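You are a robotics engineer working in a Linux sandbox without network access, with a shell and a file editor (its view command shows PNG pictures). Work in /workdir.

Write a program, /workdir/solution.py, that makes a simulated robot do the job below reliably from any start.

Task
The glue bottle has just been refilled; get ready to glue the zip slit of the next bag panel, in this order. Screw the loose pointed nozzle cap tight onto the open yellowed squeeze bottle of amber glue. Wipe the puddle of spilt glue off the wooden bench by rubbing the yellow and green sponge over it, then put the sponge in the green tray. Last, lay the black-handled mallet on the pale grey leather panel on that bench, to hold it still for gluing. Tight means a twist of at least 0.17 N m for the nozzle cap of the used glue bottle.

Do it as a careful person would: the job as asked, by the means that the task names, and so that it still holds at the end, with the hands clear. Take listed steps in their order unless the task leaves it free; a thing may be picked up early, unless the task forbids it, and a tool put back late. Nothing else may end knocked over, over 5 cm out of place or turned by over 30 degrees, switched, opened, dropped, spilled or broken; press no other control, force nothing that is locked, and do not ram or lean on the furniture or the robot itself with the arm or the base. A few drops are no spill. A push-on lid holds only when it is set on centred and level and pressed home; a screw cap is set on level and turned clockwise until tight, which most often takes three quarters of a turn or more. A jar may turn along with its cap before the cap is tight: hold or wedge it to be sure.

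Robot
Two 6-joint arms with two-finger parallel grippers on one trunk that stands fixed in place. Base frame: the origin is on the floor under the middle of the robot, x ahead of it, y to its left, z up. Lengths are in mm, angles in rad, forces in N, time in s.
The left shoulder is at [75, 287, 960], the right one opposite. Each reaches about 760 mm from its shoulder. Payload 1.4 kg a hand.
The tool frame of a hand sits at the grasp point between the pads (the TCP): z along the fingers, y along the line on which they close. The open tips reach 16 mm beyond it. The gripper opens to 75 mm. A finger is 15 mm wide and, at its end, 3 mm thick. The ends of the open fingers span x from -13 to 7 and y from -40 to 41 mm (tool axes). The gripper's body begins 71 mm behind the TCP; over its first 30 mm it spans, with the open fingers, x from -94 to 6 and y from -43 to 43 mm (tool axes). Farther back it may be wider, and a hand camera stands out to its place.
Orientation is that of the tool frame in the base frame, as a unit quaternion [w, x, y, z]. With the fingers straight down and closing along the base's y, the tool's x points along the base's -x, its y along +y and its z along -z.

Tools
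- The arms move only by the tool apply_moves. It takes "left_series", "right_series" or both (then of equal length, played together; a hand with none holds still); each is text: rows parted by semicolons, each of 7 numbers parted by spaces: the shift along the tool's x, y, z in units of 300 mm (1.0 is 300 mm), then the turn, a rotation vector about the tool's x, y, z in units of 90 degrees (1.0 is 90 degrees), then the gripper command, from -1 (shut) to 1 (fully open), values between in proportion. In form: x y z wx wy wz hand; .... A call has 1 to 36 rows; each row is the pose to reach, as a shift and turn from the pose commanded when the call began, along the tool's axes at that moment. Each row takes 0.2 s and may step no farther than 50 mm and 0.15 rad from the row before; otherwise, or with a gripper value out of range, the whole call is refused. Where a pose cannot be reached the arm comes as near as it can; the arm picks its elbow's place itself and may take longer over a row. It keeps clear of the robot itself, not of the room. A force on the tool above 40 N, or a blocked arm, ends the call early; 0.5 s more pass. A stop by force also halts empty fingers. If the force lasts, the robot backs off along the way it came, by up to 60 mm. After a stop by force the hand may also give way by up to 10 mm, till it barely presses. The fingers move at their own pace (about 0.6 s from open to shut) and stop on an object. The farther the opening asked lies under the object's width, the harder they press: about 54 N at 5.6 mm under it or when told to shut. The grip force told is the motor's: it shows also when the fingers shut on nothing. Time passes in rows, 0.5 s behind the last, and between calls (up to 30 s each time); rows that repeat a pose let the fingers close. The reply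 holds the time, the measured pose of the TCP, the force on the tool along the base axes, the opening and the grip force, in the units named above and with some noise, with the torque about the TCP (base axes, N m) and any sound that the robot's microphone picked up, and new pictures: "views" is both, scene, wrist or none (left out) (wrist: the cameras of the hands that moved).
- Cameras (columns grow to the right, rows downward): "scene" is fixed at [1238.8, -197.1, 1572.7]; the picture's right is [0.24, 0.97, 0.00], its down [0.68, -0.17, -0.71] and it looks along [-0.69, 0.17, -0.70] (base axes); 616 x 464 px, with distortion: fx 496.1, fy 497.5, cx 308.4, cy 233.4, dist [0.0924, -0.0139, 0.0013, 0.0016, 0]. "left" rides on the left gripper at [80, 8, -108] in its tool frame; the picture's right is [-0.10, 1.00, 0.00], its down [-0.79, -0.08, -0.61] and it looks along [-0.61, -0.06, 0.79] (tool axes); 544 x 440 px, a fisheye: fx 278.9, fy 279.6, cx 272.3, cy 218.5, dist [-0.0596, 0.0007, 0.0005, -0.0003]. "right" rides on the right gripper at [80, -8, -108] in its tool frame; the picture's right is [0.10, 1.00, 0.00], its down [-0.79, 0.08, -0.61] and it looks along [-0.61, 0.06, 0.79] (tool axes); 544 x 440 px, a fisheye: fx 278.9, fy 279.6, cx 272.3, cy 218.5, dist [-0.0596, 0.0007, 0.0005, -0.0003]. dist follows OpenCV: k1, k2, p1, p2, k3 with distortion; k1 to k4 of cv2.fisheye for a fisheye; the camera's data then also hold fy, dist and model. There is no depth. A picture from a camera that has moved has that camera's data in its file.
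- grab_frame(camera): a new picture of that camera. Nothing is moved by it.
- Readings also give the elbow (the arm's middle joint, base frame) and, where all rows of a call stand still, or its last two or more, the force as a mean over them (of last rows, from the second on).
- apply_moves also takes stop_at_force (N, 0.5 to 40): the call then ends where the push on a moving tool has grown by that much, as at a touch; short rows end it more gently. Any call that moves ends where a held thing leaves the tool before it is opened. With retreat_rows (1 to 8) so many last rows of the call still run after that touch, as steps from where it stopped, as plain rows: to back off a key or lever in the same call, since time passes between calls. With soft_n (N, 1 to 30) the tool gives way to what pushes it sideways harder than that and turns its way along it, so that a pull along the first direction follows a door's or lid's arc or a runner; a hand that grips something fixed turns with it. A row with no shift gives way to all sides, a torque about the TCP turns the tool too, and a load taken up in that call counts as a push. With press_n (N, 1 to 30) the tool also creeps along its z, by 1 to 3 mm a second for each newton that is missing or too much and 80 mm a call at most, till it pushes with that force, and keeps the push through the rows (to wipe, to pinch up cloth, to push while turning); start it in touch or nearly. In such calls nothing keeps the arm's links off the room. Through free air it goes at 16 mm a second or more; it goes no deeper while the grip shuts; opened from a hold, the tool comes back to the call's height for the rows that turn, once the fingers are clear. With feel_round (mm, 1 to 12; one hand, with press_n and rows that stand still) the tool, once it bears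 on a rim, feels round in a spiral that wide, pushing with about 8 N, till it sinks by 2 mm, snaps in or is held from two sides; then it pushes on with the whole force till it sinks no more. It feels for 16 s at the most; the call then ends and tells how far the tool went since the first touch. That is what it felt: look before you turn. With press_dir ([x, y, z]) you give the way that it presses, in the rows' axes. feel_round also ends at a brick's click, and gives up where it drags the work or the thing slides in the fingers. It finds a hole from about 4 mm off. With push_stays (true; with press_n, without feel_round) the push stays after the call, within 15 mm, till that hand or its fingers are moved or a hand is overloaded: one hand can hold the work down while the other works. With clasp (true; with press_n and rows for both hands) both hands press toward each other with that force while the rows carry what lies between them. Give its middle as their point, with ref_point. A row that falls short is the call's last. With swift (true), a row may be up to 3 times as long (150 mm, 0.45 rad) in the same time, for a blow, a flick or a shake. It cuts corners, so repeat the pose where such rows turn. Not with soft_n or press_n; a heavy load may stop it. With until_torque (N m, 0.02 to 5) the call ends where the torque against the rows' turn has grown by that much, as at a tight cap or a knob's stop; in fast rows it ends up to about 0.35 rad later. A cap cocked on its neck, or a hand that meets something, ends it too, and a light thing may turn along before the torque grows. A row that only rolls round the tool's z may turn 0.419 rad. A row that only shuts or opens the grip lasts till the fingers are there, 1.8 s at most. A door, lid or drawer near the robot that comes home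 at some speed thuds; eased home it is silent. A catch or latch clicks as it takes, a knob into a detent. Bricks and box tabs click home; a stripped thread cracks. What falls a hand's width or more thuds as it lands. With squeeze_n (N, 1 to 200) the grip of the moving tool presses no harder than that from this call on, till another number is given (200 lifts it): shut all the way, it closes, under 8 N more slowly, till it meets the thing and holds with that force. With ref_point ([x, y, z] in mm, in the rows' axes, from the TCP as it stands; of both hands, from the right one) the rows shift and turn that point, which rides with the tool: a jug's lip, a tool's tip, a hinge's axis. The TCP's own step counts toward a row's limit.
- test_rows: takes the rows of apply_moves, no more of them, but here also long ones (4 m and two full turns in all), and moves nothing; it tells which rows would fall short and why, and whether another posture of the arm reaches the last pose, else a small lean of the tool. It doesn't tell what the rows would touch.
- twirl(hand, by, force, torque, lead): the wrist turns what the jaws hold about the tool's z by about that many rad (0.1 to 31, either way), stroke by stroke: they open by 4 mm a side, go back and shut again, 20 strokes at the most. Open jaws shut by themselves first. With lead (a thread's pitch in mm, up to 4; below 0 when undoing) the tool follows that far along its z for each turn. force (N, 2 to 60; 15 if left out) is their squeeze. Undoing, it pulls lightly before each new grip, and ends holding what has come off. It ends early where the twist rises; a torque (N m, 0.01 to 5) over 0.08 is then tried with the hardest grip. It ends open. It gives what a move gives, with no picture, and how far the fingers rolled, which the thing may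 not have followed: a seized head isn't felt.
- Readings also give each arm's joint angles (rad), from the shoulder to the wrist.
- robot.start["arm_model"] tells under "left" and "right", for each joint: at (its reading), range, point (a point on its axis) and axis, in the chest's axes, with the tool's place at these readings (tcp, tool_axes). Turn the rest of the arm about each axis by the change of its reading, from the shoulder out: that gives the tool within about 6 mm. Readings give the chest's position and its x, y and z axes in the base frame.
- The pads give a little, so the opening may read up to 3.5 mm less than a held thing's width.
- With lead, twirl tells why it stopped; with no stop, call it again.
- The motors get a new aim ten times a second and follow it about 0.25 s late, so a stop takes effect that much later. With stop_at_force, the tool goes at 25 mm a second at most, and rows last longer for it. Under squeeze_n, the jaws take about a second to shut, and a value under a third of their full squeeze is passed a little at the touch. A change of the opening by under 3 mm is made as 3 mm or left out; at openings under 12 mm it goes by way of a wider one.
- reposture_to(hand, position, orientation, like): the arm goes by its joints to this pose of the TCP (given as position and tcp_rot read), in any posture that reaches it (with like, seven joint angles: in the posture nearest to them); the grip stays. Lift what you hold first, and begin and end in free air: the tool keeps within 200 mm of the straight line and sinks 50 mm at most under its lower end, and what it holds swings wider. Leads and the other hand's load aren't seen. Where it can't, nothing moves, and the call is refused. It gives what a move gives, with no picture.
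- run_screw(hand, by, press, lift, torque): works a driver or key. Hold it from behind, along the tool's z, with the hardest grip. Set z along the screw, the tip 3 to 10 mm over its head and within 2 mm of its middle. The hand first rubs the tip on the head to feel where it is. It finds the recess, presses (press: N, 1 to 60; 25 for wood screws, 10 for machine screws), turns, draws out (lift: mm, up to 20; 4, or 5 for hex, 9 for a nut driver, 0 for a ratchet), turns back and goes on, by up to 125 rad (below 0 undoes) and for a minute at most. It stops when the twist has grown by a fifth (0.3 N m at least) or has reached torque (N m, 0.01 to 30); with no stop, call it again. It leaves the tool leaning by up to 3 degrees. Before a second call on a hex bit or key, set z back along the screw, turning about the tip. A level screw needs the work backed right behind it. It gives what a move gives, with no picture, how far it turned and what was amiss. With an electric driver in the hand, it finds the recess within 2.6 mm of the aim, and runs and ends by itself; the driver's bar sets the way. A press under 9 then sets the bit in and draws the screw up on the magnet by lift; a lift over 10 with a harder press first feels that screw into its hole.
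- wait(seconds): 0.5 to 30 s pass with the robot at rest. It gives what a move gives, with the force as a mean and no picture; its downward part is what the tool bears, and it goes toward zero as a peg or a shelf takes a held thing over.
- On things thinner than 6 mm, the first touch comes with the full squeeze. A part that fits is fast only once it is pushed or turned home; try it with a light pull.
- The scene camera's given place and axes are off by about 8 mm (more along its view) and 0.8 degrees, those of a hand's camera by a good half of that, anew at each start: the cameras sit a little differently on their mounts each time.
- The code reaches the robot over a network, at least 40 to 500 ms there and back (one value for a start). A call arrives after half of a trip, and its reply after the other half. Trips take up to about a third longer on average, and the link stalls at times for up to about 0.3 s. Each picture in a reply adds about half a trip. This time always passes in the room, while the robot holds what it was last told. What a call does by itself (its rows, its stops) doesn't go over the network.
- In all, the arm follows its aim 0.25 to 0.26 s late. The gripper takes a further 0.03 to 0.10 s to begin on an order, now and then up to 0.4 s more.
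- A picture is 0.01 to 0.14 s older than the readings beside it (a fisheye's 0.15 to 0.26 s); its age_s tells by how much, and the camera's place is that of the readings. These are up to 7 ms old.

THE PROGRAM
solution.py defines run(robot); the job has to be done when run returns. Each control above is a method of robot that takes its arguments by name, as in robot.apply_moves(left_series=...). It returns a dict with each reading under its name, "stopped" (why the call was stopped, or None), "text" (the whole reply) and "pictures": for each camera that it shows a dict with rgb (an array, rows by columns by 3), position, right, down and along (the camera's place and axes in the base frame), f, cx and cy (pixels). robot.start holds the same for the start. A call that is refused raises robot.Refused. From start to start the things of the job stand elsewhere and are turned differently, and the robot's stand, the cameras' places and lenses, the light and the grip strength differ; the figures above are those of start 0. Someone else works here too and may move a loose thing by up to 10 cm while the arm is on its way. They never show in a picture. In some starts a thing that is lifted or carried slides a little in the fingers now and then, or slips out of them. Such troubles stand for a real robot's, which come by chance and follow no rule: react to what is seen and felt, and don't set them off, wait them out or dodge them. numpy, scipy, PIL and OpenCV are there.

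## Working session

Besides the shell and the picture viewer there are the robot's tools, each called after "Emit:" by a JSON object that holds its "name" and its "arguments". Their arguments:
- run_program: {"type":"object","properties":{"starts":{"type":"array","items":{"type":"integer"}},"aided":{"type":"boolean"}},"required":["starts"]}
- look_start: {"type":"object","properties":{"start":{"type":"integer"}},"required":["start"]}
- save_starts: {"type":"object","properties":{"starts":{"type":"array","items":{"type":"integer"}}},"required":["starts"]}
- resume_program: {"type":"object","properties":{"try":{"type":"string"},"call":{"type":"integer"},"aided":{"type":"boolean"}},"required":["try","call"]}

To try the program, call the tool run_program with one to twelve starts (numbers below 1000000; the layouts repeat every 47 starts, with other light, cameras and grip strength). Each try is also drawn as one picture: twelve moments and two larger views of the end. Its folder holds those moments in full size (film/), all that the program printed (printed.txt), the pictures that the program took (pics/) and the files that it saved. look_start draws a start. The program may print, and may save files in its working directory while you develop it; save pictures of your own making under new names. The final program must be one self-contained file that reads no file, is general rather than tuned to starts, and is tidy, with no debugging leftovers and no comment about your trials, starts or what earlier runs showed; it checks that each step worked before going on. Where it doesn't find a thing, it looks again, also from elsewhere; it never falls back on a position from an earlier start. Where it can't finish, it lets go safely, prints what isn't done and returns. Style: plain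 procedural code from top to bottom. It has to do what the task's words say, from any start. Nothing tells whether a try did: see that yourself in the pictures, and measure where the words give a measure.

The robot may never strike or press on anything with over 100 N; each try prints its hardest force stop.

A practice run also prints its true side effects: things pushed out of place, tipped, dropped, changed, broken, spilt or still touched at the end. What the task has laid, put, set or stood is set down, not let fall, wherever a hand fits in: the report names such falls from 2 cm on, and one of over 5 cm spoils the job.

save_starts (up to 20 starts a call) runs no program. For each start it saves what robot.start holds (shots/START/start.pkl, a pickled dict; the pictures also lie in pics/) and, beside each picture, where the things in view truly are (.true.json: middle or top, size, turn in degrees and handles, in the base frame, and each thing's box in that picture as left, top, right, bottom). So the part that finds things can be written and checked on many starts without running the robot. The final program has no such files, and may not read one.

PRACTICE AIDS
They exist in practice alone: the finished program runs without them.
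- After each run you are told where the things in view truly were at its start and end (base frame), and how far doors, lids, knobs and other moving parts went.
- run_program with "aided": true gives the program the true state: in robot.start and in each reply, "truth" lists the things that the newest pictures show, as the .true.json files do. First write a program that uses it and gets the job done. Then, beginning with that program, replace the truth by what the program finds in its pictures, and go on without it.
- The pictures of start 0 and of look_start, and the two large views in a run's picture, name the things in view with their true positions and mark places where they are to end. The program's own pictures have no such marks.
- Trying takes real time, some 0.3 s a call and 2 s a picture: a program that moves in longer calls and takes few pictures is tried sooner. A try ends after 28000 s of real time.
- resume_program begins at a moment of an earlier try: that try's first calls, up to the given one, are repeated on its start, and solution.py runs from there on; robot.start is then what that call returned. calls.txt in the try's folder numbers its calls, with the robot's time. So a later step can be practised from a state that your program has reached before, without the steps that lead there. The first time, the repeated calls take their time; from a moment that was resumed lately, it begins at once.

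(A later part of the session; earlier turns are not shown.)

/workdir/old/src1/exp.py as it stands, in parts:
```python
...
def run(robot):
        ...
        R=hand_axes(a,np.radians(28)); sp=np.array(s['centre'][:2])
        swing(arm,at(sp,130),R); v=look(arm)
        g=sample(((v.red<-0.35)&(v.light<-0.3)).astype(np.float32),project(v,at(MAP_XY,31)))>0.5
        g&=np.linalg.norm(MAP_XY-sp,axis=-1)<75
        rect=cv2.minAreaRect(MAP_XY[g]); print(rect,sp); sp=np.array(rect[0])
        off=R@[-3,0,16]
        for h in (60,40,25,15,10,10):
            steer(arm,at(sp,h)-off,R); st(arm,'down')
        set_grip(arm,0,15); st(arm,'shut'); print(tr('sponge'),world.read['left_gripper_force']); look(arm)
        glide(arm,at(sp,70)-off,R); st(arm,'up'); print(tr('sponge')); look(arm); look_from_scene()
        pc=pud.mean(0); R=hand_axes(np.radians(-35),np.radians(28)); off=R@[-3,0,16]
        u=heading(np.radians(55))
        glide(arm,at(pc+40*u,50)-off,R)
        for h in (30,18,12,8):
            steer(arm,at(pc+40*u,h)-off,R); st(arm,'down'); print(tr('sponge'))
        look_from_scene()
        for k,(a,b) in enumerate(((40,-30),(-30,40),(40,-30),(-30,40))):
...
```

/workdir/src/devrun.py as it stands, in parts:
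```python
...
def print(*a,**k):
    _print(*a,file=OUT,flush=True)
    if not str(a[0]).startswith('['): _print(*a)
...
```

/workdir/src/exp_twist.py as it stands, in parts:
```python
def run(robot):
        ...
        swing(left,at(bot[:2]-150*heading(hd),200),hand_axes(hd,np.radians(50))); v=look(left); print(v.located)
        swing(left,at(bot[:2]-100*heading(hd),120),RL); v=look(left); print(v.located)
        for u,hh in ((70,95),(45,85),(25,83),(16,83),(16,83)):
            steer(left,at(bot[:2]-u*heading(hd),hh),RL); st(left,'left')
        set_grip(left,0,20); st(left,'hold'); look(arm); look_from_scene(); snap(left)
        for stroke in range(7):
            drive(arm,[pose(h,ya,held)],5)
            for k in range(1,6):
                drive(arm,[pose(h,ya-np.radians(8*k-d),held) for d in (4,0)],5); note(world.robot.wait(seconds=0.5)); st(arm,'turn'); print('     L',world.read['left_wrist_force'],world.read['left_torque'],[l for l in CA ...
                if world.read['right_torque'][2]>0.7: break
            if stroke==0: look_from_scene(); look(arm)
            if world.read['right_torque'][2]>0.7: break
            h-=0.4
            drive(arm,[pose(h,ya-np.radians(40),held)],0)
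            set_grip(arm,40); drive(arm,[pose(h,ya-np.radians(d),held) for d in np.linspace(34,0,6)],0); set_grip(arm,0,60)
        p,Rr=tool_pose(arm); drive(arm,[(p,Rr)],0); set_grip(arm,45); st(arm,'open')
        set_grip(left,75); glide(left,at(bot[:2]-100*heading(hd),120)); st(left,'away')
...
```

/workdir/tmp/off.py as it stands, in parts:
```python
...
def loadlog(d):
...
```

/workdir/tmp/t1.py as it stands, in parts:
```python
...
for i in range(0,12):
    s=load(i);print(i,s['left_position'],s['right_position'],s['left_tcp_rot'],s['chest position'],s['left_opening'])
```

```bash
cd /workdir && cat src/e_find.py; cat build.sh; cat src/dev.py src/devrun.py
```

```text
# ---------------------------------------------------------------- finding the things

# Outlines of the turned things, as (height, long radius, short radius).
BOTTLE = np.array([(0, 27, 23.3), (5.5, 31.8, 27.6), (84.5, 32, 28.1), (89.5, 28.5, 24.8), (101, 15.3, 14.5),
                   (102.5, 12.5, 12.5), (118, 11.8, 11.8)])
CAP = np.array([(0, 15.8, 15.8), (15, 15.5, 15.5), (15.5, 6, 6), (23, 5.5, 5.5), (67, 2, 2)], float)
MALLET_HEAD = np.array([(0, 10.5, 10.5), (1.5, 13.3, 13.3), (5, 15, 15), (80, 15, 15), (83.5, 13.3, 13.3), (85, 10.5, 10.5)])
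MALLET_GRIP = np.array([(0, 8, 8), (35, 11.3, 11.3), (70, 11.8, 11.8), (130, 9.5, 9.5), (134, 7, 7)])


def contour(view, shape, foot, frame):
    """Points on the silhouette of a turned thing, their pixels, and the normals there."""
    def radii(heights):
        return (np.interp(heights, shape[:, 0], shape[:, k], 1e-3, 1e-3) for k in (1, 2))

    heights, angle = np.union1d(shape[:, 0], np.arange(0, shape[-1, 0], 2.0)), np.arange(0, 2 * np.pi, 0.04)
    a, b = radii(heights)
    X = np.stack([np.outer(a, np.cos(angle)), np.outer(b, np.sin(angle)), np.outer(heights, angle ** 0)], -1)
    X, tangent = X.reshape(-1, 3), (np.roll(X, -1, 1) - np.roll(X, 1, 1)).reshape(-1, 3)
    for steps in (np.array([0.7, 2]), np.arange(3, 130, 2.0)):
        on_ray = X[:, None] + unit(X - (view.p - foot) @ frame)[:, None] * np.r_[steps, -steps][:, None]
        a, b = radii(on_ray[..., 2])
        keep = np.hypot(on_ray[..., 0] / a, on_ray[..., 1] / b).min(1) > 0.999
        X, tangent = X[keep], tangent[keep]
    X, tangent = X @ frame.T + foot, tangent @ frame.T
    uv = project(view, X)
    normal = unit((project(view, X + tangent) - project(view, X - tangent))[:, ::-1] * [1, -1])
    first = np.unique(np.round(uv / 2).astype(int), axis=0, return_index=True)[1]
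    return X[first], uv[first], normal[first]


def edge_table(view, uv, normal, offsets):
    """How clearly the colour changes across each of these points, at each offset along its normal."""
    if not hasattr(view, "colour"):
        log = np.log(view.rgb.astype(np.float32) + 12)
        view.colour = cv2.GaussianBlur(np.dstack([log[..., 1], 2 * (log[..., 0] - log[..., 1]),
                                                  2 * (log[..., 1] - log[..., 2])]), (0, 0), 0.7)
    spots = uv[:, None] + normal[:, None] * offsets[:, None]
    across, along = normal[:, None], normal[:, None, ::-1] * [1, -1]
    change = sum(sample(view.colour, spots + across + s * along) - sample(view.colour, spots - across + s * along)
                 for s in (-1, 0, 1)) / 3
    strength = np.linalg.norm(change, axis=-1)
    return strength / (0.06 + cv2.dilate(strength.astype(np.float32), np.ones((1, 25), np.uint8)))


def unhidden(view, uv):
    return sample(view.free, uv) > 0.9


def fit_round(views, shape, foot, reach, frame=np.eye(3), ways=np.eye(3)[:2]):
    """Shift a round thing along these ways till its silhouettes lie on edges. Gives its foot and the fit, 0 to 1."""
    foot, offsets = np.array(foot, float), np.arange(-30, 30.01, 0.25)
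    for span in (reach, min(reach, 2.0)):
        steps = np.linspace(-span, span, 33 if len(ways) < 3 else 17)
        shifts = np.array(list(itertools.product(steps, repeat=len(ways)))) @ ways
        total, count = 0, 0
        for view in views:
            X, uv, normal = contour(view, shape, foot, frame)
            keep = unhidden(view, uv)
            X, uv, normal = X[keep], uv[keep], normal[keep]
            if len(X):
                rate = np.stack([((project(view, X + e) - uv) * normal).sum(1) for e in np.eye(3)])
                index = np.clip(np.round((shifts @ rate - offsets[0]) / 0.25), 0, len(offsets) - 1).astype(int)
                total = total + edge_table(view, uv, normal, offsets)[np.arange(len(X)), index].sum(1)
                count += len(X)
        if count < 20:
            return foot, 0.0
        foot = foot + shifts[total.argmax()]
    return foot, total.max() / count


# How it looks from above: (colour, height, blocks that show it, width of the band round them that does not).
LOOKS = {"bottle": [("amber", height, [(0, 0, 30, 30, 30, 0)], 14) for height in (3, 25, 50, 75)],
         "cap": [("pale", 15, [(0, 0, 15, 15, 15, 0)], 14), ("other", 8, [(0, 0, 17, 17, 17, 0)], 14),
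                 ("other", 36, [(0, 0, 3, 3, 3, 0)], 0)],
         "sponge": [("green", 28, BLOCKS["sponge"], 12)],
         "tray": [("green", 24, BLOCKS["tray"], 14)],
         "panel": [("pale", 4, BLOCKS["panel"], 14)],
         "mallet": [("solid", 15, BLOCKS["mallet"], 12), ("dark", 13, BLOCKS["mallet"][2:], 10)]}
SYMMETRY = {"bottle": 0, "cap": 0, "sponge": np.pi, "tray": np.pi / 2, "panel": np.pi, "mallet": 2 * np.pi}


def sort_pixels(view):
    """Class the view's pixels by colour, and note which of them the robot does not hide."""
    red, yellow, light = view.red, view.yellow, view.light
    kinds = {"green": red < -0.35, "dark": (light < -0.9) & (red > -0.35), "glue": (red > 0.11) & (yellow > 0.28),
             "pale": (yellow < -0.12) & (red > -0.35) & (light > -0.7),
             "amber": (light + yellow.clip(None, 0) < -0.16) & (light > -1.25) & (red > -0.12) & (yellow < 0.25),
             "other": (np.abs(red) > 0.09) | (np.abs(yellow) > 0.11) | (light < -0.45), "any": np.isfinite(light),
             "foam": (red > -0.25) & (yellow > 0.1)}
    kinds["solid"] = kinds["other"] & ~(kinds["pale"] & (light > -0.5))
    view.kinds = {kind: 2 * mask.astype(np.float32) - 1 for kind, mask in kinds.items()}
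    rows, columns = np.indices(red.shape)
    view.free = (np.hypot(columns - view.cx, rows - view.cy) < (view.fx * 0.97 if view.fisheye else 1e4)).astype(np.float32)
    for arm in world.arms.values():
        q, hand = view.bodies[arm.name]
        balls = body_balls(arm, q + arm.bias, hand)
        X = (balls[:, :3] - view.p) @ view.R
        for uv, radius, far, ahead in zip(to_pixels(view, X), balls[:, 3], np.linalg.norm(X, axis=1), X[:, 2]):
            if far > radius + 30 and ahead > 0:
                cv2.circle(view.free, (int(uv[0]), int(uv[1])), int(view.fx * (radius + 3) / far + 3), 0, -1)
    return view


def votes(views, kind, xy, height):
    """How far the views agree, -1 to 1, that these places at that height show that colour; 0 where none sees."""
    X = at(xy, height).astype(np.float32)
    total, weights = 0, 0.03
    for view in views:
        uv = project(view, X)
        pixel = ((X - view.p.astype(np.float32)) ** 2).sum(-1) / (view.fx * float(view.p[2] - BENCH - height))
        weight = sample(view.free, uv) / (1 + (pixel / 2) ** 2)
        total, weights = total + weight * sample(view.kinds[kind], uv), weights + weight
    return total / weights


def lattice(middle, half, cell):
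    x, y = (np.arange(-(h // cell), h // cell + 1) * cell for h in np.broadcast_to(half, 2))
    return (np.stack(np.meshgrid(x, y, indexing="ij"), -1) + middle).astype(np.float32)


def stencil(xy, blocks, band):
    """Weights that sum to 1 in size: above 0 on the blocks, below 0 in the band round them."""
    d = outside(xy, blocks).min(-1)
    inner, outer = np.clip(0.5 - d / 2, 0, 1), np.clip(0.5 + d / 2, 0, 1) * (d < band) * (band > 0)
    return ((inner / inner.sum() - outer / (outer.sum() + 1e-6)) / (2 if band else 1)).astype(np.float32)


def judged(name, views, xy, yaw):
    """A thing supposed at a place, with how much of it the views see and how well they bear it out."""
    size = max(np.hypot(abs(b[0]) + b[2], b[3]) for b in BLOCKS[name]) + 16
    own = lattice(0, size, 2.0)
    score, seen = 0, 0
    for kind, height, blocks, band in LOOKS[name]:
        weights = stencil(own, blocks, band) / len(LOOKS[name])
        spots = xy + spin(own[weights != 0], yaw)
        score += votes(views, kind, spots, height) @ weights[weights != 0]
        seen += votes(views, "any", spots, height) @ np.abs(weights[weights != 0])
    return SimpleNamespace(name=name, xy=np.array(xy, float), yaw=yaw, base=0.0, fit=1.0, seen=seen,
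                           score=score / (0.3 + 0.7 * seen))


def candidates(name, views, middle, half, count):
    """The places and turns at which the views look most like the thing, best first."""
    size = max(np.hypot(abs(b[0]) + b[2], b[3]) for b in BLOCKS[name]) + 16
    cell = 2.0 if size < 70 else 4.0
    xy, own = lattice(middle, half + size, cell), lattice(0, size, cell)
    layers = [votes(views, kind, xy, height) for kind, height, _, _ in LOOKS[name]]
    yaws = np.arange(0, SYMMETRY[name] + 1e-3, 14 / size)
    scores = np.array([sum(cv2.filter2D(layer, -1, stencil(spin(own, -yaw), *look[2:]), borderType=cv2.BORDER_CONSTANT)
                           for layer, look in zip(layers, LOOKS[name])) for yaw in yaws])
    best = np.where((np.abs(xy - middle) <= half).all(-1), scores.max(0), -np.inf)
    found = []
    for _ in range(count):
        i, j = np.unravel_index(best.argmax(), best.shape)
        found.append(judged(name, views, xy[i, j], yaws[scores[:, i, j].argmax()]))
        best[np.linalg.norm(xy - xy[i, j], axis=-1) < 30] = -np.inf
    return found


def fit_flat(thing, views):
    """Refine the place and turn of a low thing till its outline lies on the edges of its colours."""
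    own = lattice(0, 150, 2.0).reshape(-1, 2)
    parts = []
    for kind, height, blocks, band in LOOKS[thing.name]:
        layer = cv2.GaussianBlur(votes(views, kind, lattice(thing.xy, 170, 1.0), height), (0, 0), 1.2)
        d = outside(own, blocks).min(-1)
        parts.append((layer, own[np.abs(d) < 6], -np.tanh(d[np.abs(d) < 6])))

    def misfit(x):
        return -sum((sample(layer, (spin(xy, thing.yaw + x[2] / 60) + x[:2] + 170)[:, ::-1]) * sign).mean()
                    for layer, xy, sign in parts)

    x = minimize(misfit, np.zeros(3), method="Nelder-Mead",
                 options=dict(initial_simplex=np.vstack([np.zeros(3), 3 * np.eye(3)]), xatol=0.1, fatol=1e-3)).x
    thing.xy, thing.yaw = thing.xy + x[:2], thing.yaw + x[2] / 60


def nearest_views(views, xy):
    """The three views that show a place most finely; those in which it is hidden come last."""
    def coarseness(view):
        shown = unhidden(view, project(view, [at(xy, height) for height in (0, 40, 80)])).mean()
        return np.linalg.norm(view.p - at(xy, 0)) / view.fx / (shown + 0.01)

    return sorted(views, key=coarseness)[:3]


def fit_upright(thing, views, doubt=20):
    """Refine the place of the cap or the bottle, and the oval bottle's turn, by their silhouettes."""
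    views = nearest_views(views, thing.xy)
    shape, foot, oval = (CAP if thing.name == "cap" else BOTTLE), at(thing.xy, thing.base), 0.0
    for reach, turns in ((doubt, [0]), (min(doubt, 6), (0, 60, 120)), (2.5, (0, -30, 30, -15, 15))):
        yaws = oval + np.radians(turns if thing.name == "bottle" else [0])
        fits = [(*fit_round(views, shape, foot, reach, about_up(yaw)), yaw) for yaw in yaws]
        foot, thing.fit, oval = max(fits, key=lambda fit: fit[1])
    thing.xy = foot[:2]


def fit_mallet(thing, views, doubt=30):
    """Refine the mallet's place by the silhouettes of its head and its grip."""
    views = nearest_views(views, thing.xy)
    for shifts in (lattice(0, [doubt, doubt / 2], 14.0).reshape(-1, 2), np.zeros((1, 2))):
        along, across, up = about_up(thing.yaw).T
        ways = np.array([along, across])
        ends = at(thing.xy, thing.base + 15) + (shifts - [109, 42.5]) @ ways
        heads = [fit_round(views, MALLET_HEAD, end, 8, np.c_[up, along, across], ways) for end in ends]
        end, head_fit = max(heads, key=lambda fit: fit[1])
        head = end + 42.5 * across
        grip, grip_fit = fit_round(views, MALLET_GRIP, head + 99 * along - 3.5 * up, 16, np.c_[across, up, along], ways[1:])
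        thing.yaw += np.arctan2((grip - head) @ across, 166)
        thing.xy, thing.fit = head[:2] + 109 * heading(thing.yaw), (2 * head_fit + grip_fit) / 3


# ---------------------------------------------------------------- keeping track of the things

LEAST = {"bottle": 0.25, "cap": 0.6, "sponge": 0.55, "tray": 0.5, "panel": 0.62, "mallet": 0.3}   # score of a find
FITS = {"bottle": fit_upright, "cap": fit_upright, "mallet": fit_mallet}      # of the things known by their silhouettes
TRAY_FLOOR, PANEL_TOP = 3.0, 3.0
CAP_FOOT = 106.0                   # height of the screwed-on cap's lower edge
WHOLE_BENCH = np.array([600, -50]), np.array([330, 600])      # its middle and half its size


def find(name, views, middle, half):
    """The thing as the views show it within half of a place, or None."""
    found = [thing for thing in candidates(name, views, middle, half, 3 if name in FITS else 1) if thing.score > LEAST[name]]
    for thing in found:
        FITS.get(name, fit_flat)(thing, views)
    return max((thing for thing in found if thing.fit > 0.55), key=lambda thing: thing.score + thing.fit, default=None)


def beyond(name, xy):
    """How far these places lie outside a flat thing, below 0 if they lie over it."""
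    return outside(spin(xy - known(name).xy, -known(name).yaw), BLOCKS[name])[..., 0]


def in_place(thing, views):
    """The thing judged where it was last seen, and whether the views show it there."""
    same = judged(thing.name, views, thing.xy, thing.yaw)
    if thing.name not in FITS:
        return same, same.score > LEAST[thing.name]
    FITS[thing.name](same, views, 3)
    return same, same.fit > 0.55 and same.score > LEAST[thing.name] - 0.15


def move_to(thing, new):
    """Give a thing a new place. Tells the change in mm."""
    twist = wrapped(new.yaw - thing.yaw, SYMMETRY[thing.name] or 2 * np.pi)
    change = np.linalg.norm(new.xy - thing.xy) + 60 * abs(twist)
    thing.xy, thing.yaw = new.xy, thing.yaw + twist
    if thing.name == "bottle" and capped():
        world.things["cap"].xy = new.xy
    return change


def refind(name, views):
    """Bring a thing's place up to date. Tells the change in mm."""
    thing = known(name)
    same, there = in_place(thing, views)
    new = find(name, views, thing.xy, 130)
    if there and (not new or new.score + 2 * new.fit < same.score + 2 * same.fit + 0.1):
        new = same
    if not new:
        raise Trouble(f"the {name} is not where it was")
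    return move_to(thing, new)


def capped():
    return "cap" in world.things and world.things["cap"].base > 50


def cap_on_bottle(views):
    """Whether a view that has the bottle's neck in plain sight shows the cap's outline there."""
    foot = at(known("bottle").xy, CAP_FOOT + 3)
    return any(fit_round([view], CAP, foot, 8, ways=np.eye(3))[1] > 0.58 for view in views
               if unhidden(view, contour(view, CAP, foot, np.eye(3))[1]).mean() > 0.7)


def check_on(name, views):
    """Find a thing again, and any other that has plainly been moved. Tells the largest change in mm."""
    changes = [refind(name, views)]
    for thing in world.things.values():
        if thing.name != name and (thing.name != "cap" or not capped()):
            same, there = in_place(thing, views)
            new = None if there or same.seen < 0.6 else find(thing.name, views, thing.xy, 130)
            if new and new.seen > 0.6 and new.score + new.fit > same.score + same.fit + 0.3:
                changes.append(move_to(thing, new))
    return max(changes)


def glue_shown(views, xy):
    """The views' votes for glue at these places, without what the amber bottle hides."""
    views = copy.deepcopy(views)
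    for view in views:
        for height in range(10, 110, 10):
            X = at(world.things["bottle"].xy, height)
            radius = view.fx * 38 / np.linalg.norm(X - view.p)
            cv2.circle(view.free, tuple(int(c) for c in project(view, X)), int(radius), 0, -1)
    return votes(views, "glue", xy, 0)


def find_puddle(views):
    """Places 2 mm apart that cover the largest patch of glue on the bench, or None."""
    xy = lattice(*WHOLE_BENCH, 2.0)
    mask = cv2.morphologyEx((glue_shown(views, xy) > 0.2).astype(np.uint8), cv2.MORPH_OPEN, np.ones((3, 3), np.uint8))
    count, labels, stats, _ = cv2.connectedComponentsWithStats(cv2.morphologyEx(mask, cv2.MORPH_CLOSE, np.ones((7, 7), np.uint8)))
    if count < 2 or stats[1:, cv2.CC_STAT_AREA].max() < 300:
        return None
    return xy[labels == 1 + stats[1:, cv2.CC_STAT_AREA].argmax()]


def take_stock(views):
    """Search the whole bench for everything."""
    world.things.pop("cap", None)
    for name in BLOCKS:
        thing = find(name, views, *WHOLE_BENCH)
        if thing:
            world.things[name] = thing
            if name in ("sponge", "mallet") and "panel" in world.things and beyond("panel", thing.xy) < 40:
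                thing.base = PANEL_TOP
    if (world.screwed or "cap" not in world.things) and cap_on_bottle(views):
        world.things["cap"] = SimpleNamespace(name="cap", xy=known("bottle").xy, yaw=0.0, base=CAP_FOOT)
    if world.puddle is None:
        world.puddle = world.glue = find_puddle(views)


def look_round():
    """Look over the whole bench again from all lookouts."""
    views = []
    for arm in world.arms.values():
        for index in range(3):
            go_to_lookout(arm, index)
            views.append(look(arm))
    take_stock([view for view in views if view.located] + [look_from_scene()])


def known(name):
    if name not in world.things:
        raise Trouble(f"the {name} has not been found")
    return world.things[name]
cd /workdir; if [ "$1" = dev ]; then cat src/[a-g]_*.py src/dev.py src/devrun.py $2 > solution.py; else cat src/[a-g]_*.py > solution.py; fi; python -m py_compile solution.py


# ---- dev
import pickle, time as _t
np.set_printoptions(precision=2,suppress=True,linewidth=170)
CALLS=[]; VIEWS=[]
class Spy:
    def __init__(s,r): s.r=r; s.start=r.start; s.Refused=r.Refused
    def __getattr__(s,n):
        f=getattr(s.r,n)
        def g(**k):
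            o=f(**k); CALLS.append((n,k,o)); return o
        return g
_mv=make_view
def make_view(p,n):
    v=_mv(p,n); v.call=len(CALLS); v.told=(v.p,v.R); VIEWS.append(v)
    if len(VIEWS)>20:
        for k in ('kinds','red','yellow','light','colour','free','wood'): vars(VIEWS[-12]).pop(k,None)
    return v
def dump():
    keep=('name','rgb','p','R','fx','fy','cx','cy','dist','fisheye','located','q','call','support','told','bodies')
    pickle.dump(dict(start=world.robot.start,calls=CALLS,views=[{k:getattr(v,k) for k in keep if hasattr(v,k)} for v in VIEWS],arms=world.arms,looks=globals().get("LOOKS_LOG"),grain=world.grain,weight=world.weight),open('log.pkl','wb'))
def thing(name):
    return [t for t in world.robot.start['truth'] if t['name'].startswith(name) and 'centre' in t][0]
def deg(R,R0=None): return np.degrees(rotvec(R@(FINGERS_DOWN if R0 is None else R0).T))
def tr(name):
    return [t for t in world.read['truth'] if t['name'].startswith(name) and 'centre' in t]
def st(arm,tag='',name=None):
    p,R=tool_pose(arm); r=world.read; n=arm.name
    print(len(CALLS),tag,(p-[0,0,760]).round(1),'z',R[:,2].round(2),'op',r[n+'_opening'],'F',r[n+'_wrist_force'],'T',r[n+'_torque'],*[(t['centre'],t.get('yaw'),t.get('tilt')) for t in (tr(name) if name else [])])
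import traceback, functools
NAMES=dict(bottle='used',cap='nozz',sponge='spon',tray='tray',panel='top pan',mallet='two')
TRUTH={}
def tru(n):
    for r in [world.robot.start]+[c[2] for c in CALLS][::-1][:0]: pass
    for r in [c[2] for c in CALLS[::-1]]+[world.robot.start]:
        for t in r.get('truth',[]):
            if t['name'].startswith(NAMES[n]) and 'centre' in t: return '%s y%s t%s'%([int(c) for c in t['centre']],t.get('yaw'),t.get('tilt'))
    return ''
def say(*a): print('[%d]'%len(CALLS),*a,flush=True)
def fmt(x):
    if isinstance(x,SimpleNamespace):
        if hasattr(x,'bias'): return x.name
        if hasattr(x,'width'): return 'G(%s p%s z%s c%.1f)'%(x.name,x.p.round(0),x.R[:,2].round(2),x.cost)
        if hasattr(x,'xy'): return 'P(%s %.0f b%.0f%s)'%(x.xy.round(1),np.degrees(x.yaw),x.base,' s%.2f f%.2f v%.2f'%(x.score,x.fit,x.seen) if hasattr(x,'score') else '')
        return 'view(%s,%s)'%(x.name,x.located)
    if isinstance(x,(list,tuple)): return '['+', '.join(fmt(y) for y in (x if len(x)<6 else list(x[:3])+list(x[-1:])))+']'
    if isinstance(x,np.ndarray): return str(x.round(1)) if x.size<7 else 'arr%d'%len(x)
    if isinstance(x,float): return '%.2f'%x
    if callable(x) or isinstance(x,dict): return '.'
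    return str(x)
def spy(name,extra=None,args=True):
    f=globals()[name]
    def g(*a,**k):
        t=_t.process_time(); r=f(*a,**k); t=_t.process_time()-t
        say(name,' '.join(fmt(x) for x in a) if args else '','->',fmt(r),extra(*a) if extra else '','%.1fs'%t if t>1.5 else ''); return r
    globals()[name]=g
def armstate(arm,*a):
    p,R=tool_pose(arm); r=world.read; n=arm.name
    return 'tcp%s op%s F%s'%((p-[0,0,760]).round(1),r[n+'_opening'],r[n+'_wrist_force'])
_find=find; LOOKS_LOG=[]
def find(name,views,middle,half):
    r=_find(name,views,middle,half); LOOKS_LOG.append((len(CALLS),name,[v.call for v in views],np.array(middle),half,r and dict(vars(r)))); return r
_ip=in_place; IP=[]
def in_place(t,views):
    r=_ip(t,views); IP.append((len(CALLS),t.name,r[0].score,r[0].fit,r[0].seen,r[1])); return r
def check_extra(name,views):
    l=[x for x in LOOKS_LOG if x[0]==len(CALLS)]
    return ' '.join('%s%s%.2f%s'%(x[1][:3],'=' if x[5] else '!',x[2],'/%.2f'%x[3] if x[3]!=1 else '') for x in IP if x[0]==len(CALLS))+' | '+' '.join('%s:%s'%(x[1][:3],'-' if x[5] is None else '%.2f/%.2f'%(x[5]['score'],x[5]['fit'])) for x in l)+' now '+fmt(world.things[name])+' true '+tru(name)
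spy('check_on',check_extra); spy('lower',lambda arm,g,*a:armstate(arm)+' '+tru(g.name)); spy('shut_on',lambda arm,g:armstate(arm)+' '+tru(g.name))
spy('take_stock',lambda v:' '.join(n+fmt(t)+' true '+tru(n)+'\n' for n,t in world.things.items())+fmt(world.glue),False)
for n in ('cap_in_hand','cap_on_bottle','centre_on_cap','sponge_in_tray','find_neck','best_hold','best_slide','glue_left','usable','refind'):
    if n!='refind': spy(n,(lambda *a:fmt(world.things.get('cap'))+tru('cap')) if 'cap' in n else None,False)
spy('read_twist',lambda arm:'yaw %.0f '%np.degrees(direction(-tool_pose(arm)[1][:,0]))+armstate(arm)+tru('cap')+tru('bottle'),False)
spy('let_go',lambda arm,p:armstate(arm)); spy('rub',armstate,False); spy('check_hold',lambda arm:armstate(arm)+tru(arm.load.name))
_fu=fit_upright
_lb=learn_bias
def learn_bias(arm,view):
    p,R=tool_pose(arm); _lb(arm,view)
    if world.things: say('   bias',arm.name,pose_gap(*tool_pose(arm),p,R).round(1),view.support)
spy('lay_mallet',lambda:'overhang %.0f '%overhang(known('mallet'))+fmt(known('mallet'))+fmt(known('panel'))+tru('mallet')+tru('panel'))
spy('hold_bottle',lambda arm,o:armstate(arm)+tru('bottle'))
_route=route
def route(arm,start,goal):
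    r=_route(arm,start,goal); say('route',arm.name,(chain(arm,goal)[0]-[0,0,760]).round(0),'lift %.2f'%(goal[1]-r[-2][1] if len(r)>1 else 0)); return r
spy('cap_stroke',None,False); spy('anchor',lambda arm:'adrift %s'%arm.adrift)
import os
_print=print; OUT=open('out.txt','w')
def print(*a,**k):
    _print(*a,file=OUT,flush=True)
    if not str(a[0]).startswith('['): _print(*a)
_run=run
def run(robot):
    t=_t.process_time()
    try: _run(Spy(robot))
    except Exception: print(traceback.format_exc()[-900:])
    finally:
        say('cpu %.0f'%(_t.process_time()-t),'pictures',len(VIEWS),'time',world.read['time_s']); dump()
```

```bash
cd /workdir && ls runs | tail -20; cat tmp/off.py; cat tmp/o.sh tmp/s.sh tmp/v.py; ls runs/038_start318; ls shots | wc -l
```

```text
034_start298
034_start299
034_start300
034_start301
034_start305
034_start306
035_start307
035_start308
035_start312
035_start313
035_start314
035_start315
036_start312
037_start315
038_start316
038_start317
038_start318
038_start319
038_start321
038_start322
import pickle,sys,glob,numpy as np,cv2
np.set_printoptions(precision=2,suppress=True,linewidth=170)
for f in sorted(glob.glob('/workdir/src/[a-g]_*.py')): exec(compile(open(f).read(),f,'exec'))
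def loadlog(d):
    L=pickle.load(open(f'/workdir/runs/{d}/log.pkl','rb')); V=[]
    for v in L['views']:
        pic=dict(rgb=v['rgb'],position=v['p'],right=v['R'][:,0],down=v['R'][:,1],along=v['R'][:,2],f=v['fx'],fy=v['fy'],cx=v['cx'],cy=v['cy'],dist=v['dist'],model='fisheye' if v['fisheye'] else 'radial')
        w=make_view(pic,v['name'])
        for k in v:
            if k!='rgb': setattr(w,k,v[k])
        V.append(w)
    L['V']=V; L['by']={v.call:v for v in V if v.call>0}; L['scene']=[v for v in V if v.name=='scene'][0]
    return L
def ring(xy,r,h,n=60):
    a=np.linspace(0,2*np.pi,n); return at(np.asarray(xy)+r*np.c_[np.cos(a),np.sin(a)],h)
def crop(v,X,half,size=450,curves=(),gain=1):
    c=project(v,np.array(X,float)); s=size/(2*half)
    M=np.array([[s,0,size/2-s*c[0]],[0,s,size/2-s*c[1]]],np.float32)
    im=cv2.warpAffine(v.rgb[:,:,::-1].copy(),M,(size,size),flags=cv2.INTER_CUBIC)
    if gain!=1: im=np.clip((im.astype(np.float32)-np.median(im,(0,1)))*gain+128,0,255).astype(np.uint8)
    for cu in curves:
        for u in project(v,cu)@M[:,:2].T+M[:,2]: cv2.circle(im,(int(u[0]*8),int(u[1]*8)),8,(255,0,0),-1,cv2.LINE_AA,3)
    cv2.putText(im,f'{v.name} {v.call}',(4,14),0,0.5,(0,0,255),1)
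    return im
def grid(ims,n,f='/workdir/tmp/m.png'):
    ims=list(ims)
    while len(ims)%n: ims.append(ims[0]*0)
    cv2.imwrite(f,np.vstack([np.hstack(ims[i:i+n]) for i in range(0,len(ims),n)]))
def truth(L,name):
    return [t for t in L['start']['truth'] if t['name'].startswith(name) and 'centre' in t][0]
def state(L,call):
    world.read.update(L['start'])
    for c in L['calls'][:call]: world.read.update(c[2])
    world.arms=L['arms']
def bodies(L):
    for v in L['V']:
        if not hasattr(v,'bodies'):
            state(L,v.call); v.bodies={a.name:(read_joints(a),hand_balls(a,opening(a))) for a in world.arms.values()}
    state(L,len(L['calls']))
NM=dict(bottle='used',cap='nozz',sponge='spon',tray='tray',panel='top pan',mallet='two')
def true_at(L,call,n):
    for r in [c[2] for c in L['calls'][:call][::-1]]+[L['start']]:
        for t in r.get('truth',[]):
            if t['name'].startswith(NM[n]) and 'centre' in t: return t
def to_map(L):
    P={}
    for c,n,vs,mid,half,r in L['looks']:
        if c==12 and r and n in ('bottle','cap','sponge','tray') and true_at(L,0 if n!='tray' else 12,n): P[n]=(complex(*true_at(L,12,n)['centre'][:2]),complex(*r['xy']))
    a,b=np.array(list(P.values())).T; k=((b-b.mean())@np.conj(a-a.mean()))/(abs(a-a.mean())**2).sum()
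    f=lambda xy:(lambda z:np.array([z.real,z.imag]))(k*(complex(*xy[:2])-a.mean())+b.mean())
    return f,np.angle(k),abs(k)
def ready(L,calls):
    world.arms=L['arms']; return [sort_pixels(L['by'][c] if c else L['scene']) for c in calls]
cut -c1-${4:-200} /workdir/runs/$1/out.txt | grep -v "bias\|route" | sed 's/ G([^)]*)//; s/ s0\.[0-9]* f[01]\.[0-9]* v0\.[0-9]*//; s/yNone tNone//; s/\[view(\([a-z]*\),True), view(scene,True)\]//' | awk '/read_twist/{printf "%s ",$4; next}{print}' | sed -n "${2:-1},${3:-1000}p"
for s in "$@"; do echo == $s; sh /workdir/tmp/o.sh $s 1 300 1200 | grep -v "check_on\|lower\|check_hold\|^ [a-z]*P(\[.*true\|usable\|cap_in_hand\|^arr\|^\[[0-9]*\] cap_stroke.*\[[0-9][0-9], [12]\|best_hold\|take_stock\|shut_on\|let_go" | cut -c1-300; done
exec(open('/workdir/tmp/off.py').read())
L=loadlog(sys.argv[1]); ims=[]
for c in sys.argv[2:]:
    v=L['by'][int(c)]; im=cv2.resize(v.rgb[:,:,::-1],(544,440)); cv2.putText(im,f'{v.name} {v.call}',(4,14),0,0.5,(0,0,255),1); ims.append(im)
grid(ims,min(3,len(ims)))
calls.txt
film
film.png
log.pkl
out.txt
pics
printed.txt
solution.py
60
```

```bash
cd /workdir && sh tmp/o.sh 038_start318 1 200 260 | tail -60 | cut -c1-330; ls runs/038_start318/film
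```

```text
[66] hold_bottle left right -> None tcp[332.2 -89.4  83.5] op56.8 F[-0.5, 2.4, 1.4] 2.2s
[66] cap_stroke  -> [-22, -0.52, 0.92]  
[76] lower right P([ 332.8 -104.2] -30 b106) [34, 24, 14, 0] -> -1.33 tcp[ 334.6 -105.6  128.8] op46.2 F[3.5, 0.2, -0.8]  
0.07 0.07 0.00 0.01 0.04 0.11 0.07 0.10 0.08 0.08 0.12 0.11 0.07 0.07 0.07 0.08 0.09 0.06 0.08 0.04 0.11 0.04 0.09 0.10 0.19 0.29 0.31 0.30 0.35 0.34 0.37 0.33 0.51 [164] cap_on_bottle  -> True P([ 328.6 -107.1] 0 b107) 
[164] usable  -> [G(sponge p[-6.  0. 27.] z[ 0.34  0.   -0.94] c0.3),, G(sponge p[ 6. -0. 27.] z[-0.34  0.   -0.94] c0.3), G(sponge p[10. -0. 26.] z[-0.69  0.   -0.72] c1.7)]  
[168] check_on sponge  -> 0.00 spo=0.90 bot=0.26/0.76 tra=0.65 pan=0.91 mal=0.48/0.74 | spo:0.90/1.00 now P([336.9 199.8] 92 b0) true  
[170] lower left P([336.9 199.8] 92 b0) [55, 42] -> 42.13 tcp[335.9 213.   69.6] op75.0 F[-0.6, 0.5, 1.4]  
[172] check_on sponge  -> 0.00 spo=0.90 bot=0.24/0.74 tra=0.65 pan=0.91 mal=0.47/0.75 | spo:0.89/1.00 now P([336.9 199.8] 92 b0) true  
[178] lower left P([336.9 199.8] 92 b0) [30, 20, 10, 0] -> 0.60 tcp[335.6 204.9  28. ] op75.0 F[0.5, 0.5, -2.6]  
[179] shut_on left -> None tcp[339.9 204.5  29.8] op24.6 F[0.5, -0.1, -0.7]  
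[180] check_hold left -> None tcp[338.3 222.9  99.2] op24.6 F[-0.7, -0.9, -2.8] 
[181] check_hold left -> None tcp[359.4  66.3 101. ] op24.6 F[-1.8, 2.4, 0.5] 
[185] lower left P([378.1  50.4] -219 b0) [45, 20, 8, 0] -> 1.32 tcp[374.6  52.5  31. ] op24.6 F[-1.3, -0.3, 2.5]  
[210] rub  -> None tcp[396.3  30.4  96.8] op21.6 F[-0.9, -0.6, -2.6] 
[213] glue_left  -> []  
the sponge has slipped in the fingers; trying again
[225] lower left P([336.9 199.8] 92 b0) [50, 35, 20, 1] -> -1.17 tcp[335.8 204.3  28.5] op21.6 F[2.6, -0.2, 0.2]  
[227] let_go left P([334.5 199.7] 92 b0) -> None tcp[336.1 204.9  28.8] op74.5 F[0.6, 0.0, -0.9] 
[242] cap_on_bottle  -> True None 
[242] take_stock  -> None bottleP([ 327.8 -109.1] 0 b0) true 
 trayP([538.2 391.2] 30 b0) true 
 panelP([581.3  32.8] 67 b0) true 
 malletP([ 536.  -280.5] 361 b0) true 
 spongeP([334.5 199.7] 92 b0) true 
 capP([ 327.8 -109.1] 0 b106) true 
[] 5.1s
[242] usable  -> [G(sponge p[-6.  0. 27.] z[ 0.34  0.   -0.94] c0.3),, G(sponge p[ 6. -0. 27.] z[-0.34  0.   -0.94] c0.3), G(sponge p[10. -0. 26.] z[-0.69  0.   -0.72] c1.7)]  
the sponge is not where it was; trying again
[265] cap_on_bottle  -> True None 
[265] take_stock  -> None bottleP([ 327.9 -108.8] 0 b0) true 
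 trayP([538.2 391.3] 30 b0) true 
 panelP([581.3  32.8] 67 b0) true 
 malletP([ 535.9 -280.4] 361 b0) true 
 spongeP([334.5 199.7] 92 b0) true 
 capP([ 327.9 -108.8] 0 b106) true 
[] 5.6s
[265] usable  -> [G(sponge p[-6.  0. 27.] z[ 0.34  0.   -0.94] c0.3),, G(sponge p[ 6. -0. 27.] z[-0.34  0.   -0.94] c0.3), G(sponge p[10. -0. 26.] z[-0.69  0.   -0.72] c1.7)]  
the sponge is not where it was; trying again
[288] cap_on_bottle  -> True None 
[288] take_stock  -> None bottleP([ 328.1 -108.9] 0 b0) true 
 trayP([538.2 391.3] 31 b0) true 
 panelP([581.4  32.8] 67 b0) true 
 malletP([ 536.  -280.7] 1 b0) true 
 spongeP([334.5 199.7] 92 b0) true 
 capP([ 328.1 -108.9] 0 b106) true 
[] 5.0s
[288] usable  -> [G(sponge p[-6.  0. 27.] z[ 0.34  0.   -0.94] c0.3),, G(sponge p[ 6. -0. 27.] z[-0.34  0.   -0.94] c0.3), G(sponge p[10. -0. 26.] z[-0.69  0.   -0.72] c1.7)]  
the sponge is not where it was; trying again
[311] cap_on_bottle  -> True None 
[311] take_stock  -> None bottleP([ 327.9 -108.9] 0 b0) true 
 trayP([538.2 391.2] 30 b0) true 
 panelP([581.3  32.8] 67 b0) true 
 malletP([ 536.  -280.4] 1 b0) true 
 spongeP([334.5 199.7] 92 b0) true 
 capP([ 327.9 -108.9] 0 b106) true 
[] 5.9s
[311] usable  -> [G(sponge p[-6.  0. 27.] z[ 0.34  0.   -0.94] c0.3),, G(sponge p[ 6. -0. 27.] z[-0.34  0.   -0.94] c0.3), G(sponge p[10. -0. 26.] z[-0.69  0.   -0.72] c1.7)]  
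the sponge is not where it was; giving up
Stopped because the sponge is not where it was. Not done: putting the sponge in the tray, laying the mallet on the panel.
[321] cpu 64 pictures 68 time 628.6
00_0s.png
01_41s.png
02_72s.png
03_114s.png
04_152s.png
05_215s.png
06_269s.png
07_353s.png
08_457s.png
09_540s.png
10_593s.png
11_629s.png
```

View /workdir/runs/038_start318/film.png

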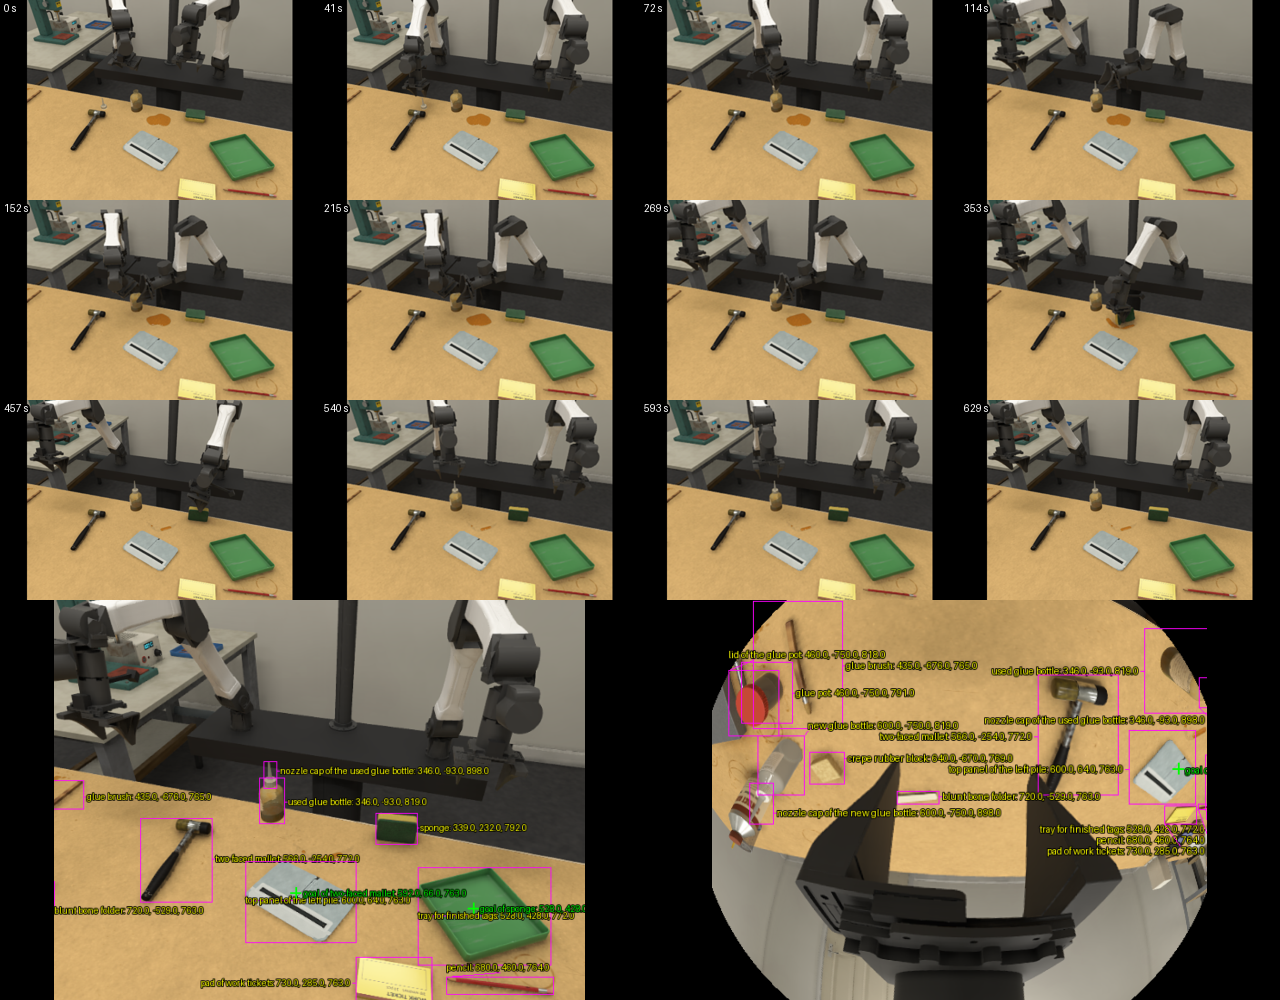

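```bash
cd /workdir && python - <<'E'
exec(open('/workdir/tmp/off.py').read())
L=loadlog('038_start318')
print(sorted(L['by']))
for i,c in enumerate(L['calls']):
    if 176<=i<=182: print(i+1,c[0],{k:(v if len(str(v))<60 else '..') for k,v in c[1].items()},c[2]['left_position'],c[2]['left_opening'],c[2]['left_gripper_force'],c[2]['left_wrist_force'],c[2]['left_torque'],c[2]['text'][-150:].replace('\n',' '))
E
python tmp/v.py 038_start318 167 171 212 213 168 172
```

```text
[2, 4, 6, 8, 10, 12, 15, 16, 19, 20, 28, 32, 33, 36, 44, 53, 54, 58, 59, 69, 70, 163, 164, 167, 168, 171, 172, 212, 213, 231, 233, 235, 237, 239, 241, 242, 245, 246, 254, 256, 258, 260, 262, 264, 265, 268, 269, 277, 279, 281, 283, 285, 287, 288, 291, 292, 300, 302, 304, 306, 308, 310, 311, 314, 315]
177 apply_moves {'left_series': '..'} [321.1, 217.0, 776.3] 74.9 0.1 [-1.7, 0.0, 2.8] [0.07, -0.12, 0.0]  allow a turn about the tool's z of: [0.698, -3.491] chest position: [0.2, 0.1, 960.0] chest axes: [[1.0, 0.0, 0.0], [0.0, 1.0, 0.0], [0.0, 0.0, 1.0]]
178 apply_moves {'left_series': '..'} [325.5, 214.8, 778.2] 75.0 0.1 [0.5, 0.5, -2.6] [-0.01, 0.07, -0.03]  allow a turn about the tool's z of: [0.873, -3.491] chest position: [0.2, 0.1, 960.0] chest axes: [[1.0, 0.0, 0.0], [0.0, 1.0, 0.0], [0.0, 0.0, 1.0]]
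179 apply_moves {'left_series': '..', 'squeeze_n': 15} [329.9, 214.6, 779.7] 24.6 9.0 [0.5, -0.1, -0.7] [0.03, -0.03, -0.02]  allow a turn about the tool's z of: [0.873, -3.491] chest position: [0.2, 0.1, 960.0] chest axes: [[1.0, 0.0, 0.0], [0.0, 1.0, 0.0], [0.0, 0.0, 1.0]]
180 apply_moves {'left_series': '..'} [330.7, 231.7, 847.8] 24.6 9.6 [-0.7, -0.9, -2.8] [0.06, -0.04, 0.02]  allow a turn about the tool's z of: [0.698, -3.491] chest position: [0.2, 0.1, 960.0] chest axes: [[1.0, 0.0, 0.0], [0.0, 1.0, 0.0], [0.0, 0.0, 1.0]]
181 apply_moves {'left_series': '..'} [358.7, 76.9, 847.7] 24.6 9.3 [-1.8, 2.4, 0.5] [0.0, 0.06, -0.02]  allow a turn about the tool's z of: [2.094, -2.094] chest position: [0.2, 0.1, 960.0] chest axes: [[1.0, 0.0, 0.0], [0.0, 1.0, 0.0], [0.0, 0.0, 1.0]]
182 apply_moves {'left_series': '..'} [364.9, 70.8, 821.6] 24.6 9.6 [-3.0, 3.6, 0.3] [-0.01, 0.04, -0.02]  allow a turn about the tool's z of: [2.094, -2.094] chest position: [0.2, 0.1, 960.0] chest axes: [[1.0, 0.0, 0.0], [0.0, 1.0, 0.0], [0.0, 0.0, 1.0]]
183 apply_moves {'left_series': '..'} [373.6, 63.7, 797.9] 24.6 9.1 [-1.1, 1.3, 1.1] [0.05, 0.02, 0.09]  allow a turn about the tool's z of: [2.094, -2.094] chest position: [0.2, 0.1, 960.0] chest axes: [[1.0, 0.0, 0.0], [0.0, 1.0, 0.0], [0.0, 0.0, 1.0]]
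```

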